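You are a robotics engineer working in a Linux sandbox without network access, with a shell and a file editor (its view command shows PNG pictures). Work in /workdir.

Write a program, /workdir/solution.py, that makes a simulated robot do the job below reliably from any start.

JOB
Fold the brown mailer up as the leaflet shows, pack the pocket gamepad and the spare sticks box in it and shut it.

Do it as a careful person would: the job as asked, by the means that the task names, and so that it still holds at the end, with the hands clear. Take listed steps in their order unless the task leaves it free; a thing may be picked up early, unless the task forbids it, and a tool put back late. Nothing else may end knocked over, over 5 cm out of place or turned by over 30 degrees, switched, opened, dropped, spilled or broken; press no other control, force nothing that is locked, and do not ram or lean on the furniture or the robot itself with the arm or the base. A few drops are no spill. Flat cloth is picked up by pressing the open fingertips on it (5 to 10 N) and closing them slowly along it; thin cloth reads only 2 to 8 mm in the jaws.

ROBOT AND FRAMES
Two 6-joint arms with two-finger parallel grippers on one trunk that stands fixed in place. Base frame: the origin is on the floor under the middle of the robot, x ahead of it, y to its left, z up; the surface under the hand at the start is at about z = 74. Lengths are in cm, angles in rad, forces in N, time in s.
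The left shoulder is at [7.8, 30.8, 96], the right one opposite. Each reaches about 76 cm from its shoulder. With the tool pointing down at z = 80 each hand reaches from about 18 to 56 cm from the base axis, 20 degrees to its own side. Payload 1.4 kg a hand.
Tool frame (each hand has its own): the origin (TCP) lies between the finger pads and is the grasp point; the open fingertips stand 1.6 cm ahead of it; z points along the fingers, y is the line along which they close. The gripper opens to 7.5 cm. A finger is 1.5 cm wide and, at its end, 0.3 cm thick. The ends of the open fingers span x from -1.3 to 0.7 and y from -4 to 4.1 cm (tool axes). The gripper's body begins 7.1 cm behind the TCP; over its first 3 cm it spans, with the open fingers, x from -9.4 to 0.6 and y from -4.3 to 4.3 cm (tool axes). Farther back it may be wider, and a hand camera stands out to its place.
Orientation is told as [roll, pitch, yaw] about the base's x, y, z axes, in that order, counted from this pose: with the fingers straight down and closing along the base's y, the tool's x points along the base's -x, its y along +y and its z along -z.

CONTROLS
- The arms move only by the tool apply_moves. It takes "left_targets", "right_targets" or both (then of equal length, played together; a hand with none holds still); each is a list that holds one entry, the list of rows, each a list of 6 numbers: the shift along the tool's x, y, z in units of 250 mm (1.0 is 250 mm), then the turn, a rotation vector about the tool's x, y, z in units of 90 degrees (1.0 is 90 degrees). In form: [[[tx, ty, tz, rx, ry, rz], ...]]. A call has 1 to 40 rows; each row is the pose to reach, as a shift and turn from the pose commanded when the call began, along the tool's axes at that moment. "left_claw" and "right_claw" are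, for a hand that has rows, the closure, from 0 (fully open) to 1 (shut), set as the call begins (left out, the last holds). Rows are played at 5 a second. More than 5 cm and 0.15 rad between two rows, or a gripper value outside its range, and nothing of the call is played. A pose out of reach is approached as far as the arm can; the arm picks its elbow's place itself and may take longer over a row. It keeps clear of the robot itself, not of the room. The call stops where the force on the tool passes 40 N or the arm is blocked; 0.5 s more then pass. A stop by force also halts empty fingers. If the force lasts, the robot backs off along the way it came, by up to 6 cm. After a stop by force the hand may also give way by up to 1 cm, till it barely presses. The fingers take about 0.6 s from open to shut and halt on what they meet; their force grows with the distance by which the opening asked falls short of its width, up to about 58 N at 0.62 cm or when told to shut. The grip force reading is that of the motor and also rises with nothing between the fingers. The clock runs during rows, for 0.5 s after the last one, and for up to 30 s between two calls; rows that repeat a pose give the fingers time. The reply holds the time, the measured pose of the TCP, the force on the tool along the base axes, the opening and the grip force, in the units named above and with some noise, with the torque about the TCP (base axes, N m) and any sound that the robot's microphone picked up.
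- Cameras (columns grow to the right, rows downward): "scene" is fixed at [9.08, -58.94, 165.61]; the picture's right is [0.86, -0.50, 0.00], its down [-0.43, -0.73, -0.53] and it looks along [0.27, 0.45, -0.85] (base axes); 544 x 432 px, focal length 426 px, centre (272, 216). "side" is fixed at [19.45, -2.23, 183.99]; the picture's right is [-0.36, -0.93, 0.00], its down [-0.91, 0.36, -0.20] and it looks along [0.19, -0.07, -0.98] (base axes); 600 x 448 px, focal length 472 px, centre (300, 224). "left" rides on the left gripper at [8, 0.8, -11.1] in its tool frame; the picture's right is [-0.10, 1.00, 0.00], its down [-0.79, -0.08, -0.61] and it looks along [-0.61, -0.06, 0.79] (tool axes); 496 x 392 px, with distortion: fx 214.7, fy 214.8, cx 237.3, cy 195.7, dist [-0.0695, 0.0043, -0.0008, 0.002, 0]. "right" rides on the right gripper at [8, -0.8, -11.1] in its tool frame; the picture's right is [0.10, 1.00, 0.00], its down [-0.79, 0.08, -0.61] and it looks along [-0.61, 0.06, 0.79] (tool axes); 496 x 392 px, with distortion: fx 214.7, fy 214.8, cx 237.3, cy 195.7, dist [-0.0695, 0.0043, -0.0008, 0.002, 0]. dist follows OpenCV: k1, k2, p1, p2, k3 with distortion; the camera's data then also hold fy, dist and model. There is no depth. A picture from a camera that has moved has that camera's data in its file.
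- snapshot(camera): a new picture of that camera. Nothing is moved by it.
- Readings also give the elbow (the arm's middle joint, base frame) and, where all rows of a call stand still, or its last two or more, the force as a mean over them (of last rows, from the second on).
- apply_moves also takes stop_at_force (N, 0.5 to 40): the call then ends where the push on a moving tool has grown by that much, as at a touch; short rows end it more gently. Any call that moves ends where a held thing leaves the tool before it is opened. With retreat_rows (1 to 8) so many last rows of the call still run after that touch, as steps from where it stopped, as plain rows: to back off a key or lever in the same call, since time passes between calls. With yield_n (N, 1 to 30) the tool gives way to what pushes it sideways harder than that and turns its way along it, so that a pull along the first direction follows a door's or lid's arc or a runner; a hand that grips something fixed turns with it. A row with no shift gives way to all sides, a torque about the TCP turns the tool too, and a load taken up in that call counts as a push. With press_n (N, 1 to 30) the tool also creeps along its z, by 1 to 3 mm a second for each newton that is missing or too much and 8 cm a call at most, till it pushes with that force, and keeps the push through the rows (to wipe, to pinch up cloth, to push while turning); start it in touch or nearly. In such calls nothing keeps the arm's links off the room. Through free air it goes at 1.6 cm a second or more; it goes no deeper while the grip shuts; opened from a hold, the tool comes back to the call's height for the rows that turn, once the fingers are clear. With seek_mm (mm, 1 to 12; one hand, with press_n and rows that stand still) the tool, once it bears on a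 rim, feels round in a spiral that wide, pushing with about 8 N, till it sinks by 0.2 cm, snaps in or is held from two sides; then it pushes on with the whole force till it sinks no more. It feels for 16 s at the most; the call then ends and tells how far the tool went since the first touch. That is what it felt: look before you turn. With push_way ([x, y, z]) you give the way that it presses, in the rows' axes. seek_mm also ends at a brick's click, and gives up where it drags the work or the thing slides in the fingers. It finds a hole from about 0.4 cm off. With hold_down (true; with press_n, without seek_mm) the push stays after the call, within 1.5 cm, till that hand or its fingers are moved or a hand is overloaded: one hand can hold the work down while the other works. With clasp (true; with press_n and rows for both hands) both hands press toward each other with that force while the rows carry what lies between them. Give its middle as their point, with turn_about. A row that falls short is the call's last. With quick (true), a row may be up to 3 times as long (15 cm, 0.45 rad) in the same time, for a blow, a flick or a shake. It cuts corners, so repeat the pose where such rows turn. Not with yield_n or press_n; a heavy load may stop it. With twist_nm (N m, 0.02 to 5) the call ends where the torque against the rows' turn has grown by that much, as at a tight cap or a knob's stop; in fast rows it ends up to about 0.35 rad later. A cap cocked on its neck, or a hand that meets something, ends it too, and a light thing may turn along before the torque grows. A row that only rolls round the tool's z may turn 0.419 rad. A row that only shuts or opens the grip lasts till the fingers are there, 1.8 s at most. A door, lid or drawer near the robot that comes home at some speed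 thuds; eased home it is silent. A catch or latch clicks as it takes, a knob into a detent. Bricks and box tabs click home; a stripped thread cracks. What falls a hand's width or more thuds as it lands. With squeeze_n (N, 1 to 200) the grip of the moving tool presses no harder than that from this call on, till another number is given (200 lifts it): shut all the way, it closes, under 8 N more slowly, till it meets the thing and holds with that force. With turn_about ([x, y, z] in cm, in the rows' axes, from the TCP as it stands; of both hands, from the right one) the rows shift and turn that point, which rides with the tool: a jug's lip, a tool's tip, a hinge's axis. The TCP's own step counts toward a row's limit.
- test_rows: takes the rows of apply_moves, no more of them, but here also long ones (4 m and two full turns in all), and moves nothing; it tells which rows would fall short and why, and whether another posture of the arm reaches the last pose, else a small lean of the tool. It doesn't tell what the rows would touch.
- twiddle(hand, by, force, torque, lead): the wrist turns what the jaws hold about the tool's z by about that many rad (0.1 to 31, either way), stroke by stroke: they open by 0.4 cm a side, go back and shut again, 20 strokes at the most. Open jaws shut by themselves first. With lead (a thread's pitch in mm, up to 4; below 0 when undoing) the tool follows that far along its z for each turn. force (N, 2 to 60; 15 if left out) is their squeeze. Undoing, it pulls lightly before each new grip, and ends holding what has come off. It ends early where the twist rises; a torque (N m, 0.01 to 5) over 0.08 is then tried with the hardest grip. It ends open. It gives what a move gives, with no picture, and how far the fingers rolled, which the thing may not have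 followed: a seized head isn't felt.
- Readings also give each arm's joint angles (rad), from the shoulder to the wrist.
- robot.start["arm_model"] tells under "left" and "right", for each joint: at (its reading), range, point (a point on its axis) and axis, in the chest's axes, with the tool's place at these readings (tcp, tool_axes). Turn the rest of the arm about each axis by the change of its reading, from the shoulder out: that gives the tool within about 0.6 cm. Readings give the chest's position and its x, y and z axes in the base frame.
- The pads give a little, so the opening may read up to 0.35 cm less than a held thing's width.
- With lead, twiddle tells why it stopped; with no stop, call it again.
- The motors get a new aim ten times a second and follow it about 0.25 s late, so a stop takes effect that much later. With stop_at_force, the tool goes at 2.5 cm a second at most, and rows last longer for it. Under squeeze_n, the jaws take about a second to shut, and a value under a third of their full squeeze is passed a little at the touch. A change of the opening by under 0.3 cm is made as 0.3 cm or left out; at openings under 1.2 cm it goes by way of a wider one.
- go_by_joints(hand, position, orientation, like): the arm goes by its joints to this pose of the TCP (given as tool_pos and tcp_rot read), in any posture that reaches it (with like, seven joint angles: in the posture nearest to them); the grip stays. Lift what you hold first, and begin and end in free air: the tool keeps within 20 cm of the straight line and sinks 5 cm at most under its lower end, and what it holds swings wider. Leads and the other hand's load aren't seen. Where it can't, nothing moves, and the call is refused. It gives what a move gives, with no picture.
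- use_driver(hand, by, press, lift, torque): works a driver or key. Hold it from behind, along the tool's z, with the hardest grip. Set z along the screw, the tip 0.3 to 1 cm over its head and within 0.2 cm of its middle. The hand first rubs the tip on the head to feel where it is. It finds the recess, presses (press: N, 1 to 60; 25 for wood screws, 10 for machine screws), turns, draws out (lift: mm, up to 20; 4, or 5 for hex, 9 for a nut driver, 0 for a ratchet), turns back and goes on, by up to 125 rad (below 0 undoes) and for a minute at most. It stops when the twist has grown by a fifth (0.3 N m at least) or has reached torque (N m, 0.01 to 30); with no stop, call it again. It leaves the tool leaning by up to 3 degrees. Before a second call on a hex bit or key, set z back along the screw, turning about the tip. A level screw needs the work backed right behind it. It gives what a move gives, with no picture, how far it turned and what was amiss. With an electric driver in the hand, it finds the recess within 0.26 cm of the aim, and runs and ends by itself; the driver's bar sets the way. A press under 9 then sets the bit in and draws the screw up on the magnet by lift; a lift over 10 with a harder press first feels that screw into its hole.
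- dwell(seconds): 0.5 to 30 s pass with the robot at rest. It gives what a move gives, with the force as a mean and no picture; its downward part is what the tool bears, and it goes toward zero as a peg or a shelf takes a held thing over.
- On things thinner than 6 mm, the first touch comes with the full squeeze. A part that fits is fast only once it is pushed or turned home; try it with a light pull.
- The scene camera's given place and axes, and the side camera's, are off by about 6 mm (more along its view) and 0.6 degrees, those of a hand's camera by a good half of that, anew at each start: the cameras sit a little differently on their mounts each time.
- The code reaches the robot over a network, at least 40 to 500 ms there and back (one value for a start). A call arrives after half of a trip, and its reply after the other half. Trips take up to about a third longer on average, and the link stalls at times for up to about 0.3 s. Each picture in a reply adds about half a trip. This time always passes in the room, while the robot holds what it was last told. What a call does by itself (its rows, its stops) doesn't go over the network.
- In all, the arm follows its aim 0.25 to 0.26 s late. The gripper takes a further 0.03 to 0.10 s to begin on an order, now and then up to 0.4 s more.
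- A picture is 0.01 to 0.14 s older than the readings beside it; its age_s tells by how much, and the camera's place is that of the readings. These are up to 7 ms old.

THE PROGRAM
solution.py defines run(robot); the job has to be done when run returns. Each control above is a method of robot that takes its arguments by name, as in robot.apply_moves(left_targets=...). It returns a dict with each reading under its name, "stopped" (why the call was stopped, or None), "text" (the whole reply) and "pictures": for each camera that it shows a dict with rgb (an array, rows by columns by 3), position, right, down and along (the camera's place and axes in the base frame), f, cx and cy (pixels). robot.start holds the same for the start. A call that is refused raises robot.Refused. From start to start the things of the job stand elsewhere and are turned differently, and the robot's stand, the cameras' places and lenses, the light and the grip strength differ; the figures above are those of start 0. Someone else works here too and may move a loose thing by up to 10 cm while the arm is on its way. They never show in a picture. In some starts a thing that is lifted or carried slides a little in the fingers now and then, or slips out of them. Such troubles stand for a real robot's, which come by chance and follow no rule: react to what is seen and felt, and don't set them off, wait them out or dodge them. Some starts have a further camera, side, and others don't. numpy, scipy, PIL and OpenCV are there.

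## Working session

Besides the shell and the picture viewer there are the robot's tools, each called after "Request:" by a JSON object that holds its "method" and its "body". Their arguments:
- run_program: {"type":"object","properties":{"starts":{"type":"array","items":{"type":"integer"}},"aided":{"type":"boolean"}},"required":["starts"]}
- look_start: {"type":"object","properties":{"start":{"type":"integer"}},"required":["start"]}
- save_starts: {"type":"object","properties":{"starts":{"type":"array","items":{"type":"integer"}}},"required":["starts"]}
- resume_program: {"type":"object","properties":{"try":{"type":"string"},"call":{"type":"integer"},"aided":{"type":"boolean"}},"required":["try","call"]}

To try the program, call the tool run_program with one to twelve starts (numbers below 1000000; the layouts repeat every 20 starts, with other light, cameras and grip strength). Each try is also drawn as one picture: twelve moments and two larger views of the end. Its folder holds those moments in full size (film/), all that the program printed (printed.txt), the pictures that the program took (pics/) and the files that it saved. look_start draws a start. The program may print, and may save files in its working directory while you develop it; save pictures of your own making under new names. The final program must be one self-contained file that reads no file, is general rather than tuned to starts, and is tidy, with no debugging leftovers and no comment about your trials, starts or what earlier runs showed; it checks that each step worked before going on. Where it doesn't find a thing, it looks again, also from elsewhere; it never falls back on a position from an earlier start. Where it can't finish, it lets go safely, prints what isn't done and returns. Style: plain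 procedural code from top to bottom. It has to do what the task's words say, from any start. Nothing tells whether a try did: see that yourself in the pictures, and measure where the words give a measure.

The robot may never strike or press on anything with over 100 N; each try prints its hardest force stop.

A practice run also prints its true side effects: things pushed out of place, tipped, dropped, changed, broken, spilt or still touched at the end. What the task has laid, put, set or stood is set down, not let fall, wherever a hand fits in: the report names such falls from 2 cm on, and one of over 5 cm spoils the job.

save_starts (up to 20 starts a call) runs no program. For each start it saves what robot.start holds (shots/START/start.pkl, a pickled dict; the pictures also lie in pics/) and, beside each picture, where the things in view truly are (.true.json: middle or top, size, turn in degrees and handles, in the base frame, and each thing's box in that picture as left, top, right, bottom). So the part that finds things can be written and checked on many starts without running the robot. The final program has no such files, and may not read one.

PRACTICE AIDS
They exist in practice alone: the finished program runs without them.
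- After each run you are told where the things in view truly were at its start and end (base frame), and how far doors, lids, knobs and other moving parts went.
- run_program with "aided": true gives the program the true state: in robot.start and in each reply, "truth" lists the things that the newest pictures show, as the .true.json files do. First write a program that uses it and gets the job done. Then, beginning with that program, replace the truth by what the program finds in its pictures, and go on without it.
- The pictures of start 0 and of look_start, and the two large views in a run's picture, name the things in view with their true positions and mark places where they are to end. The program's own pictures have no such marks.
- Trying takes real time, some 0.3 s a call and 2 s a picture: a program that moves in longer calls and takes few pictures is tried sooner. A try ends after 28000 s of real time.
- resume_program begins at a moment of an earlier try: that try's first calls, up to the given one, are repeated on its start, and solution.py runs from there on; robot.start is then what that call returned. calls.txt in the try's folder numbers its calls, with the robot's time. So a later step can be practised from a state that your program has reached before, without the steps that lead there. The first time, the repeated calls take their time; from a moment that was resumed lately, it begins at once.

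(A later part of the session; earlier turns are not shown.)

```bash
cd /workdir; ls; ls src runs | head -100; cat src/arm.py
```

```text
__pycache__
geo.py
lib0.py
mk.sh
mock.py
mont.py
pics
plan.py
runs
shots
solution.py
src
st.py
start0
t
runs:
002_start0
003_start0
004_start12
004_start14
005_start12
006_start12
007_start12
008_start12
009_start12
010_start12
011_start12
012_start12
013_start12
014_start12
015_start12
016_start12
017_start12
018_start12
019_start12
020_start12
021_start12
022_start12
023_start12
024_start12
025_start12
026_start12
027_start12
028_start12
029_start12
030_start12
031_start12
032_start12
033_start12

src:
arm.py
base.py
calib.py
cam.py
dbg.py
e10.py
e2.py
e3.py
e4.py
e5.py
e6.py
e7.py
e8.py
e9.py
fit0.py
job.py
model.py
saved.py
import numpy as np
import cv2
from scipy.spatial.transform import Rotation

HANDS = ("left", "right")
SIDE = {"left": 1, "right": -1}
DOWN = np.diag([-1.0, 1.0, -1.0])
TIP = np.array([0.0, 0.0, 1.6])
JOINTS = [0, 1, 3, 4, 5, 6]
STIFFNESS = np.array([60.0, 62, 60, 10, 10, 9])
TABLE = 74.0
S = {}


class GiveUp(Exception):
    pass


def expm(v):
    return cv2.Rodrigues(np.asarray(v, float))[0]


def rotvec(R):
    return Rotation.from_matrix(R).as_rotvec()


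def rot(axis, deg):
    return expm(np.eye(3)["xyz".index(axis)] * np.radians(deg))


def pose(p=(0, 0, 0), R=np.eye(3)):
    T = np.eye(4)
    T[:3, :3] = R
    T[:3, 3] = p
    return T


def inv(T):
    return pose(-T[:3, :3].T @ T[:3, 3], T[:3, :3].T)


def carry(T, pts):
    return np.asarray(pts, float) @ T[:3, :3].T + T[:3, 3]


def square(R):
    u, _, vt = np.linalg.svd(R)
    return u @ vt


def read_pose(r, hand):
    return pose(r[hand + "_tool_pos"], Rotation.from_euler("xyz", r[hand + "_tcp_rot"]).as_matrix() @ DOWN)


def fk(hand, q):
    """Tool pose, joint points and joint axes of the ideal arm."""
    m = S["arm"][hand]
    T = pose(S["chest"])
    pts, axes = [], []
    for k in range(6):
        p, a = m["point"][k], m["axis"][k]
        pts.append(T[:3, :3] @ p + T[:3, 3])
        axes.append(T[:3, :3] @ a)
        R = expm(a * (q[k] - m["at"][k]))
        T = T @ pose(p - R @ p, R)
    return T @ m["tool"], np.array(pts), np.array(axes)


def ik(hand, goal, q0=None):
    """Joint angles of the ideal arm for a tool pose, and how far they miss it."""
    lim = S["arm"][hand]["range"]
    if q0 is None:
        w = carry(goal, [-4.4, 0, -16.6]) - S["chest"] - S["arm"][hand]["point"][0]
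        q0 = [-SIDE[hand] * np.arctan2(w[1], w[0]), 0.6, 1.7, 0.5, 1.57, 0.0]
    q = np.array(q0, float)
    for _ in range(40):
        T, pts, axes = fk(hand, q)
        e = np.r_[goal[:3, 3] - T[:3, 3], 15 * rotvec(goal[:3, :3] @ T[:3, :3].T)]
        if np.linalg.norm(e) < 0.005:
            break
        J = np.vstack([np.cross(axes, T[:3, 3] - pts).T, 15 * axes.T])
        d = np.linalg.solve(J.T @ J + 0.5 * np.eye(6), J.T @ e)
        q = np.clip(q + d * min(1, 0.5 / (np.abs(d).max() + 1e-9)), lim[:, 0], lim[:, 1])
    return q, np.linalg.norm(e)


def weight_torques(hand, q):
    T, p, a = fk(hand, q)
    places = np.array([p[0], (p[1] + p[2]) / 2, (p[2] + p[3]) / 2, (p[3] + p[4]) / 2, carry(T, [-4.4, 0, -15]), carry(T, [-3.5, 0, -9])])
    kg = np.array([0, 1.4, 1.0, 0.45, 0.4, 0.65])
    levers = np.array([kg[j:] @ (places[j:] - p[j]) for j in range(6)]) / 100
    return np.sum(a * np.cross(levers, [0, 0, -9.81]), 1)


# An arm's errors: joint offsets, sag per N m, backlash (all in degrees), shift and turn of its foot, turn of its camera.
ERROR_MEAN = np.r_[np.zeros(6), 0, 0.05, 0.08, 0.5, 0.6, 0.1, 0.17, 0.06, 0.03, 0.01, 0.05, 0.02, np.zeros(12)]
ERROR_SPREAD = np.r_[1, 1, 1, 2, 3, 3, 0.01, 0.05, 0.08, 0.12, 0.25, 0.1, [0.04] * 6, [0.7] * 3, [0.5] * 3, [0.4] * 3, [0.05] * 3]


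def joint_errors(hand, q, lean, p):
    return np.radians(p[:6] + p[6:12] * weight_torques(hand, q) + p[12:18] * lean)


def foot_error(p):
    at = np.array([30.0, 0, 75])
    R = expm(np.radians(p[21:24]))
    return pose(at + p[18:21] - R @ at, R)


def true_pose(hand, q, lean=0.0, p=None):
    """Where the tool truly is at these joint readings; lean is the side of the backlash that each joint is on."""
    p = S["errors"][hand] if p is None else p
    return foot_error(p) @ fk(hand, q + joint_errors(hand, q, lean, p))[0]


def joints_for(hand, T, q0=None):
    """The joint readings at which the tool truly is at T."""
    p = S["errors"][hand]
    q, miss = ik(hand, inv(foot_error(p)) @ T, q0)
    return q - joint_errors(hand, q, 0.0, p), miss


def joints(hand):
    return np.array(S["reply"][hand + "_joint angles"])[JOINTS]


def leaning(hand):
    return np.clip((joints(hand) - S["told"][hand]) / np.radians(0.2), -1, 1)


def where(hand):
    """The tool's true pose now. What bends the motors beyond their friction also bends the links."""
    q = joints(hand)
    bent = q - S["told"][hand]
    load = STIFFNESS * (bent - np.clip(bent, -S["drag"][hand], S["drag"][hand]))
    return true_pose(hand, q + np.radians(S["errors"][hand][6:12]) * load, leaning(hand))


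def begin(robot):
    r = robot.start
    S.update(robot=robot, chest=np.array(r["chest position"]), reply=r, arm={}, errors={}, told={}, aim={}, goal={}, way={}, drag={}, trim={})
    for h in HANDS:
        m = r["arm_model"][h]
        axes = np.array(m["axis"])[JOINTS]
        S["arm"][h] = dict(at=np.array(m["at"])[JOINTS], point=np.array(m["point"])[JOINTS], range=np.array(m["range"])[JOINTS],
                           axis=axes / np.linalg.norm(axes, axis=1)[:, None], tool=pose(m["tcp"], square(np.array(m["tool_axes"]).T)))
        S["errors"][h] = ERROR_MEAN.copy()
        S["drag"][h] = np.radians([0.22, 0.85, 0.55, 0.55, 0.42, 0.36])
        start_from_here(h)


def spot(tip, yaw=0, lean=(0, 0), push=(0, 0, 0), step=2.5, finger=0, side=1, frame=None):
    """A waypoint: the place of the fingertips, the hand's turn and its lean toward x and y (degrees), the force that it is to
    push with, and the cm a row on the way there. With finger, the place is that of a point so far along the tool's y. It is
    given in a frame (x, y, yaw) on the table, by default the mailer's; side -1 mirrors it."""
    x, y, turn = S["box"] if frame is None else frame
    w = np.r_[tip, yaw, lean, push, step, finger] * [1, side, 1, side, 1, side, 1, side, 1, 1, side]
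    for k in (0, 4, 6):
        w[k:k + 2] = rot("z", turn)[:2, :2] @ w[k:k + 2]
    return w + np.r_[x, y, TABLE, turn, np.zeros(7)]


def attitude(yaw, lean):
    return expm(np.radians([-lean[1], lean[0], 0])) @ rot("z", yaw) @ DOWN


def tool(w):
    R = attitude(w[3], w[4:6])
    return pose(w[:3] - R @ (TIP + [0, w[10], 0]), R)


def start_from_here(hand):
    S["told"][hand] = S["aim"][hand] = joints(hand)
    S["way"][hand] = np.zeros(6)
    S["trim"][hand] = np.zeros(3)
    T = where(hand)
    tilt = np.cross([0, 0, 1], -T[:3, 2])
    tilt *= np.arccos(np.clip(-T[2, 2], -1, 1)) / (np.linalg.norm(tilt) + 1e-9)
    yaw = rotvec(expm(-tilt) @ T[:3, :3] @ DOWN)[2]
    S["goal"][hand] = np.r_[carry(T, TIP), np.degrees([yaw, tilt[1], -tilt[0]]), 0, 0, 0, 2.5, 0]


def jump(hand, w):
    """Go through free air to a waypoint, by the joints."""
    q, miss = joints_for(hand, tool(w))
    if miss > 0.3:
        raise GiveUp("the %s hand can't reach %s" % (hand, w[:3].round()))
    N = fk(hand, q)[0]
    S["reply"] = S["robot"].go_by_joints(
        hand=hand, position=N[:3, 3].tolist(), like=np.insert(q, 2, 0).tolist(),
        orientation=Rotation.from_matrix(N[:3, :3] @ DOWN).as_euler("xyz").tolist())
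    S["told"][hand] = S["aim"][hand] = q
    S["way"][hand] = np.zeros(6)
    S["trim"][hand] = np.zeros(3)
    S["goal"][hand] = w


def send(rows, claws, **options):
    """Play rows of joint angles, the same number for each hand."""
    rows = {h: [S["told"][h]] + list(qs) for h, qs in rows.items()}
    total = 0
    while total < len(next(iter(rows.values()))) - 1:
        steps = [inv(fk(h, qs[total])[0]) @ fk(h, qs[total + 1])[0] for h, qs in rows.items()]
        if any(np.linalg.norm(D[:3, 3]) > 4.9 or np.linalg.norm(rotvec(D[:3, :3])) > 0.147 for D in steps):
            for qs in rows.values():
                qs.insert(total + 1, (qs[total] + qs[total + 1]) / 2)
        else:
            total += 1
    rows = {h: qs[1:] for h, qs in rows.items()}
    for first in range(0, total, 40):
        args = dict(options)
        for h, qs in rows.items():
            back = inv(fk(h, S["told"][h])[0])
            steps = [back @ fk(h, q)[0] for q in qs[first:first + 40]]
            args[h + "_targets"] = [[np.r_[D[:3, 3] / 25, rotvec(D[:3, :3]) / (np.pi / 2)].tolist() for D in steps]]
            if h in claws and first == 0:
                args[h + "_claw"] = float(claws[h])
        S["reply"] = S["robot"].apply_moves(**args)
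        for h, qs in rows.items():
            S["told"][h] = qs[first:first + 40][-1]
        short = [line for line in S["reply"]["text"].split("\n") if "out of reach" in line]
        if S["reply"]["stopped"] or short:
            print("move cut short:", S["reply"]["stopped"] or short[0])
            for h in rows:
                start_from_here(h)
            return False
    return True


def move(paths, claws={}, rest=0, **options):
    """Take each hand through its list of waypoints. The joints are soft, so each is told more than it should do: by what
    the push will bend it, and by its friction."""
    count = max(len(p) for p in paths.values())
    ways = {h: [S["goal"][h]] + list(p) + [p[-1]] * (count - len(p)) for h, p in paths.items()}
    rows = {h: [] for h in paths}
    for i in range(count):
        parts = 1
        for w in ways.values():
            d = w[i + 1] - w[i]
            parts = max(parts, np.linalg.norm(d[:3]) / w[i + 1][9], np.linalg.norm(d[3:6]) / 7.5, np.linalg.norm(d[6:9]) / 4)
        for h, w in ways.items():
            for t in np.linspace(0, 1, int(np.ceil(parts - 0.05)) + 1)[1:]:
                goal = w[i] + t * (w[i + 1] - w[i])
                q, miss = joints_for(h, pose(S["trim"][h]) @ tool(goal), S["aim"][h])
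                if miss > 0.5:
                    raise GiveUp("the %s hand can't reach %s" % (h, goal[:3].round()))
                T, points, axes = fk(h, q)
                q = q + np.cross(axes, carry(T, TIP + [0, goal[10], 0]) - points) @ goal[6:9] / 100 * (1 / STIFFNESS + np.radians(S["errors"][h][6:12]))
                S["way"][h] = np.clip(S["way"][h] + (q - S["aim"][h]) / np.radians(0.08), -1, 1)
                S["aim"][h], S["goal"][h] = q, goal
                rows[h].append(q + S["way"][h] * (S["drag"][h] + np.radians(S["errors"][h][12:18])))
    return send({h: qs + [qs[-1]] * rest for h, qs in rows.items()}, claws, **options)


def tip_at(hand):
    """Where the point between the fingertips truly is, in the mailer's frame."""
    return carry(inv(flat_pose(*S["box"])) @ where(hand), TIP + [0, S["goal"][hand][10], 0])


def flat_pose(x, y, yaw):
    return pose([x, y, TABLE], rot("z", yaw))


def off_goal(hand):
    return carry(where(hand), TIP + [0, S["goal"][hand][10], 0]) - S["goal"][hand][:3]


def trim(hand):
    """Make up, from now on, for what the free hand falls short of its goal."""
    S["trim"][hand] = np.clip(S["trim"][hand] - off_goal(hand), -0.8, 0.8)


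def claw(width):
    return float(np.clip(1 - width / 7.5, 0, 1))


def opening(hand):
    return S["reply"][hand + "_opening"]


def dirs(deg):
    return np.cos(np.radians(deg)), np.sin(np.radians(deg))
```

```bash
cd /workdir; cat src/job.py src/e10.py src/dbg.py src/model.py src/cam.py; cat mk.sh
```

```text
def other(hand):
    return HANDS[hand == "left"]


def shifted(w, dz=0.0, push=None, step=None):
    """The same waypoint higher up, or with another push or pace."""
    w = w + np.r_[0, 0, dz, np.zeros(8)]
    w[6:9] = w[6:9] if push is None else push
    w[9] = w[9] if step is None else step
    return w


def press_on(spots, claws={}, height=5.0):
    """Come down on the card from above and then push as the waypoints say."""
    move({h: [shifted(w, height, 0), shifted(w, 0.9, 0)] for h, w in spots.items()}, claws)
    for h in spots:
        trim(h)
    move({h: [shifted(w, -0.45, 0, 0.35), w] for h, w in spots.items()})


def lift_off(hands, height=5.0, claws={}):
    move({h: [shifted(S["goal"][h], 0, 0), shifted(S["goal"][h], height, 0, 2.5)] for h in hands}, claws)
    for h in hands:
        S["trim"][h] = np.zeros(3)


def holding(hand, x=0.8, y=5.0, force=15):
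    return spot((x, y, 0.3), -90, (-5, 33), (0, 0, -force), side=SIDE[hand])


def fingertips(hand):
    """Both fingertips in the mailer's frame."""
    T = inv(flat_pose(*S["box"])) @ where(hand)
    return carry(T, [TIP + [0, s * opening(hand) / 2, 0] for s in (1, -1)])


def let_go(hand, back=5.0, width=7.5):
    """Stop pushing, open the fingers and draw them back along their length."""
    w = S["goal"][hand]
    move({hand: [shifted(w, 0, w[6:9] / 3), shifted(w, 0, 0)]}, {hand: claw(width)}, squeeze_n=200)
    away = shifted(w, 0, 0, 2.5)
    away[:3] -= back * tool(w)[:3, 2]
    move({hand: [away]})
    S["trim"][hand] = np.zeros(3)


def crack_wall(hand, end, y, top=36):
    """Stand one finger on the card and catch a wall's edge with the other, then tip the hand, and the wall with it.
    end is 1 for the back wall and -1 for the front."""
    x = (11.95 if y < 9 else 11.62) + 0.5 - 7.45

    def astride(tilt, width=7.45, inward=0.0, share=1.0):
        c, s = dirs(tilt)
        out = (1 - share) * width
        return spot((end * (x + out * c), y, 0.22 - out * s), -90, (end * tilt, 0), (-end * inward, 0, -21),
                    finger=end * (out - width / 2), side=SIDE[hand])

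    def tips():
        return sorted(fingertips(hand), key=lambda p: abs(p[0]))

    tilt = 1.6
    press_on({hand: astride(tilt, share=0.85)}, {hand: 0}); say("down", hand)
    for _ in range(3):
        inner, outer = tips()
        high = outer[2] - inner[2] + 0.26
        if abs(high) < 0.06:
            break
        tilt += 10 * high
        move({hand: [astride(tilt, share=0.85)]}); say("level %.1f" % tilt, hand)
    move({hand: [astride(tilt, 7.1, 1.5, 0.85)]}, {hand: 1}, rest=3, squeeze_n=8); say("squeeze", hand)
    width = opening(hand)
    if width > 6.2:
        x = abs(tips()[0][0] - S["trim"][hand][0])
        angles = np.r_[-1:3, 3.5, 5, 7, 9:top + 1:3]
        move({hand: [astride(tilt + 1.5, width, 2, 0.7)] * 2 + [astride(tilt, width, 6, 0.9)] + [astride(-a, width, 6) for a in angles]},
             {hand: 1}, squeeze_n=10); say("top", hand)
    held = opening(hand) > 5.6
    let_go(hand)
    return held


def behind_wing(hand, angle, depth, push=(0, 0), step=2.5, width=7.5, out=0.0, y=9.85):
    """The far finger behind the far edge of the lid's wing, depth below it; push is along the lid and across it."""
    c, s = dirs(angle)
    along, across = push
    low = np.clip((80 - angle) / 65, 0, 1)
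    return spot((5.66 + (16.15 + out) * c, y, (16.15 + out) * s - depth), -90 + 10 * low, (3 + 3 * low, 4 + 12 * low),
                (-along * c - across * s, -0.3 * along, -along * s + across * c), step, width / 2, SIDE[hand])


def raise_lid(hand, start=11):
    at = lambda *a, **k: behind_wing(hand, *a, **k)
    press_on({other(hand): holding(other(hand), 0.8, 2.0, 12)}, {other(hand): 1})
    move({hand: [at(start + 18, 0, out=1.5), at(start, -0.5, out=1.0)]}, {hand: 0})
    trim(hand); say("over", hand)
    move({hand: [at(start, 1.5, out=1.0, step=0.8), at(start, 1.5, out=0.3, step=0.5)]}); say("down", hand)
    move({hand: [at(start, 1.5, (3.5, 0)), at(start + 4, 1.5, (3.5, 1.2), 0.6), at(start + 12, 1.5, (3.5, 1.2), 1.2)]}); say("begun", hand)
    move({hand: [at(a, 1.6, (2.5, 1.2)) for a in (32, 40, 48)]}); say("48", hand)
    move({hand: [at(56, 2, (1, 1.5)), at(64, 2.5, (0, 1.5)), at(72, 3, (0, 1.3)), at(82, 3.3, (0, 1.3)), at(94, 3.5, (0, 1.3))]}); say("94", hand)
    move({hand: [at(80, 3.3), at(66, 3), at(52, 2.5), at(40, 2), at(40, -4)]}); say("free", hand)
    S["trim"][hand] = np.zeros(3)


def slide(target, force=7.0):
    """Press a finger on each side of the mailer and draw it to (x, y, yaw)."""
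    def on(hand, frame, push=(0, 0, 0), step=1.5):
        w = spot((0, 12.5, 0.3), step=step, side=SIDE[hand], frame=frame)
        w[3:9] = np.r_[-60 * SIDE[hand], 0, 8 * SIDE[hand], push]
        return w

    press_on({h: on(h, S["box"], (0, 0, -force)) for h in HANDS}, {h: 1 for h in HANDS})
    first = np.array([carry(where(h), TIP)[:2] for h in HANDS])
    start = S["box"]
    for _ in range(3):
        now = S["box"]
        paths = {h: [] for h in HANDS}
        for h in HANDS:
            for t in (0, 0.25, 0.5, 0.75, 1):
                way = on(h, now + (t + 0.1) * (target - now))[:2] - on(h, now + t * (target - now))[:2]
                paths[h].append(on(h, now + t * (target - now), np.r_[0.42 * force * way / max(np.linalg.norm(way), 0.05), -force]))
        move(paths, rest=1)
        tips = np.array([carry(where(h), TIP)[:2] for h in HANDS])
        turn = np.degrees(np.angle(complex(*(tips[0] - tips[1])) / complex(*(first[0] - first[1]))))
        S["box"] = start + np.r_[tips.mean(0) - first.mean(0), turn]; tell("slid " + fm(S["box"]))
        if np.all(np.abs(S["box"] - target) < [0.6, 1.0, 2.0]):
            break
    move({h: [on(h, S["box"], (0, 0, -force))] for h in HANDS})
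    lift_off(HANDS)


def run(robot):
    restore(robot)
    slide(np.array([30, -2.5, -2]))
    snap("left"); S["reply"] = robot.dwell(seconds=0.5); tell("slid"); true_box()
    move({"left": [spot((0, 16, 9), -60)]})
    print(crack_wall("right", 1, 11.3, 33))
    move({"right": [spot((8, 14, 13), -80, (0, 10), side=-1)]})
    mark("cracked")
    raise_lid("right")
    lift_off(["left"])
    move({"right": [spot((8, 20, 16), -70, side=-1), spot((0, 16, 8), -60, side=-1)]}, {"right": 1})
    snap("right"); S["reply"] = robot.dwell(seconds=0.5); tell("up")
    mark("up")
    if ang("back") < 30:
        return
    true_box()
    slide(np.array([36.5, -1, 0]))
    snap("scene")
    tell("end")
    mark("a")


import pickle, base64, zlib
np.set_printoptions(precision=2, suppress=True, linewidth=200)
LOG = []
SHORT = {"front wall": "front", "back wall": "back", "lid": "lid", "tuck flap": "tuck"}
for _n, _k in (("left", "L"), ("right", "R")):
    SHORT.update({_n + " " + a: b + _k for a, b in {"front ear": "front", "back ear": "back", "outer wall": "outer", "wall top": "top", "inner wall": "inner", "lid wing": "wing"}.items()})


def truth_of(r):
    ang, box = {}, None
    for t in r.get("truth") or []:
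        if t["name"] == "brown mailer":
            box = np.r_[t["centre"], t["yaw"] + 90, t["tilt"]]
        elif t["name"][13:] in SHORT and "now" in t:
            ang[SHORT[t["name"][13:]]] = t["now"]
    return box, ang


def tell(tag="", hands=HANDS):
    r = S["reply"]
    box, ang = truth_of(r)
    print("%s t=%.0f" % (tag, r["time_s"]), fm(box[[0, 1, 3, 4]]) if box is not None else "", " ".join("%s=%.0f" % kv for kv in sorted(ang.items()) if abs(kv[1]) > 0.5),
          "|", *["%s%s off%s F%s%s" % (h[0], fm(tip_at(h)), fm(off_goal(h)), fm(r[h + "_contact_force"], 0), " w%.2f g%.0f" % (r[h + "_opening"], r[h + "_grip_force"]) if r[h + "_opening"] > 0.1 else "") for h in hands], *[l for l in r["text"].split("\n") if "sound" in l or "click" in l or "heard" in l])


def state():
    return {k: v for k, v in S.items() if k not in ("robot", "reply")}


def snap(cam, tag=""):
    r = S["robot"].snapshot(camera=cam)
    LOG.append(dict(tag=tag, cam=cam, pic=r["pictures"][cam], truth=r.get("truth"), last={k: v for k, v in S["reply"].items() if k not in ("pictures", "truth")}, S=state()))
    pickle.dump(LOG[-1], open("snap%03d.pkl" % (len(LOG) - 1), "wb"))
    return r


def mark(name):
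    r = S["reply"] = S["robot"].dwell(seconds=0.5)
    pickle.dump(dict(state(), _t=r["time_s"], _n=S["robot"]._n - 1), open("state_%s.pkl" % name, "wb"))
    print("MARK", name, "call", S["robot"]._n - 1, "t", r["time_s"])


def restore(robot):
    S.update(pickle.loads(zlib.decompress(base64.b64decode(SAVED))))
    S.update(robot=robot, reply=robot.start)
    S.setdefault("trim", {h: np.zeros(3) for h in HANDS})
    if "time_s" not in robot.start:
        S["reply"] = robot.dwell(seconds=0.5)
    if np.shape(S["box"]) == (4, 4):
        B = S["box"]
        S["box"] = np.array([B[0, 3], B[1, 3], np.degrees(np.arctan2(B[1, 0], B[0, 0]))])
        for h in HANDS:
            keep = {k: S[k][h] for k in ("told", "aim", "way")}
            start_from_here(h)
            for k in keep:
                S[k][h] = keep[k]


def ang(name):
    return truth_of(S["reply"])[1].get(name, 75.0)


def fm(v, n=1):
    return "(" + ",".join("%.*f" % (n, x) for x in v) + ")"


def say(tag, h):
    T = inv(flat_pose(*S["box"])) @ where(h); w = opening(h)
    tell(tag + (" f+" + fm(carry(T, TIP + [0, w / 2, 0]), 2) + " f-" + fm(carry(T, TIP - [0, w / 2, 0]), 2) if w > 0.5 else ""), [h])


def true_box():
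    b = truth_of(S["reply"])[0]
    S["box"] = np.array([b[0], b[1], b[3]])


# The mailer's own frame: origin under the middle of its floor, x toward the lid, y to the left, z up.
CARD = 0.3


def make_panels():
    """name: (parent, a point on the crease, the way out from the crease, outline in the flat blank)."""
    P = {"floor": (None, (0, 0), (1, 0), [(-5.66, -9.82), (5.66, -9.82), (5.66, 9.82), (-5.66, 9.82)])}
    for n, e in (("front", -1), ("back", 1)):
        P[n] = ("floor", (5.66 * e, 0), (e, 0), [(5.66 * e, -9.5), (11.95 * e, -9.5), (11.95 * e, 9.5), (5.66 * e, 9.5)])
    P["lid"] = ("back", (11.95, 0), (1, 0), [(11.95, -8.67), (22.95, -8.67), (22.95, 8.67), (11.95, 8.67)])
    half = [(22.95, 8.2), (26.5, 8.2), (27.55, 7.92), (28.32, 7.15), (28.6, 6.1)]
    P["tuck"] = ("lid", (22.95, 0), (1, 0), half + [(x, -y) for x, y in half[::-1]])
    for n, s in (("L", 1), ("R", -1)):
        for wall, e in (("front", -1), ("back", 1)):
            ear = [(6.0, 9.5), (6.0, 14.3), (6.4, 14.7), (10.1, 14.7), (11.5, 12.3), (11.7, 9.5)]
            P[wall + n] = (wall, (0, 9.5 * s), (0, s), [(x * e, y * s) for x, y in ear])
        for kind, parent, y0, y1, x0, x1 in (("outer", "floor", 9.82, 16.13, 5.8, 5.8), ("top", "outer" + n, 16.13, 16.8, 5.4, 5.35),
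                                             ("inner", "top" + n, 16.8, 22.9, 5.35, 5.05)):
            P[kind + n] = (parent, (0, y0 * s), (0, s), [(-x0, y0 * s), (-x1, y1 * s), (x1, y1 * s), (x0, y0 * s)])
        wing = [(12.25, 8.67), (12.45, 9.6), (12.9, 10.6), (14.3, 12.25), (16.9, 14.1), (20.3, 14.1), (22.2, 8.67)]
        P["wing" + n] = ("lid", (0, 8.67 * s), (0, s), [(x, y * s) for x, y in wing])
    return P


PANELS = make_panels()
CREASES = [n for n in PANELS if n != "floor"]


def frames(angles):
    """Where each panel of the flat blank goes with the creases at these angles (degrees)."""
    F = {"floor": np.eye(4)}
    for n in CREASES:
        parent, at, out, _ = PANELS[n]
        R = expm(np.array([out[1], -out[0], 0.0]) * np.radians(angles.get(n, 0.0)))
        p = np.array([at[0], at[1], CARD / 2])
        F[n] = F[parent] @ pose(p - R @ p, R)
    return F


def make_edges(gap=0.6):
    """Points along the cut edges: panel, place in the flat blank, and the way out of the card."""
    rows = []
    for k, (n, (_, _, _, outline)) in enumerate(PANELS.items()):
        pts = np.array(outline, float)
        lines = [(a, b, pts.mean(0), 1) for a, b in zip(pts[:-1], pts[1:])]
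        if n == "floor":
            lines = [(np.array([1.9 * e, y * s]), np.array([4.05 * e, y * s]), np.array([3 * e, 9.17 * s]), -1)
                     for e in (1, -1) for s in (1, -1) for y in (8.93,)]
        elif n in ("back", "lid") or n[:3] == "top":
            lines = []
        elif n == "front":
            arc = [np.array([-11.95 + 1.1 * np.cos(a), 1.1 * np.sin(a)]) for a in np.radians([-75, -37, 0, 37, 75])]
            lines = [(np.array([-11.95, 1.3 * s]), np.array([-11.95, 9.4 * s]), pts.mean(0), 1) for s in (1, -1)]
            lines += [(a, b, np.array([-11.95, 0]), -1) for a, b in zip(arc[:-1], arc[1:])]
        elif n[:5] == "outer":
            lines = [lines[0], lines[2]]
        elif n[:5] == "inner":
            y = pts[1, 1]
            lines = [lines[0], lines[2]] + [(np.array([a, y]), np.array([b, y]), pts.mean(0), 1) for a, b in ((-5, -4.2), (-1.7, 1.7), (4.2, 5))]
        for a, b, middle, sign in lines:
            count = max(1, int(round(np.linalg.norm(b - a) / gap)))
            out = np.array([b[1] - a[1], a[0] - b[0]]) / np.linalg.norm(b - a)
            out *= sign * np.sign(out @ (a - middle))
            rows += [[k, *(a + (b - a) * (i + 0.5) / count), *out] for i in range(count)]
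    return np.array(rows)


EDGES = make_edges()


def cam_pose(pic):
    u, _, vt = np.linalg.svd(np.array([pic["right"], pic["down"], pic["along"]]).T)
    return pose(pic["position"], u @ vt)


def project(pic, pts):
    """Pixels of points given in the camera's own frame."""
    z = np.maximum(pts[..., 2], 0.5)
    x, y = pts[..., 0] / z, pts[..., 1] / z
    if "dist" in pic:
        k1, k2, p1, p2, k3 = pic["dist"]
        r2 = np.minimum(x * x + y * y, 4.0)
        g = 1 + r2 * (k1 + r2 * (k2 + r2 * k3))
        x, y = x * g + 2 * p1 * x * y + p2 * (r2 + 2 * x * x), y * g + p1 * (r2 + 2 * y * y) + 2 * p2 * x * y
    return np.stack([pic["f"] * x + pic["cx"], pic.get("fy", pic["f"]) * y + pic["cy"]], -1)


def rays(pic, uv):
    K = np.array([[pic["f"], 0, pic["cx"]], [0, pic.get("fy", pic["f"]), pic["cy"]], [0, 0, 1]])
    xy = cv2.undistortPoints(np.asarray(uv, float).reshape(-1, 1, 2), K, np.array(pic.get("dist", np.zeros(5)), float))
    return np.c_[xy[:, 0], np.ones(len(xy))]
#!/bin/bash
cd /workdir; cat src/arm.py src/cam.py src/model.py src/fit0.py src/calib.py src/dbg.py src/saved.py src/job.py "$@" > solution.py; python3 -m py_compile solution.py; date
```

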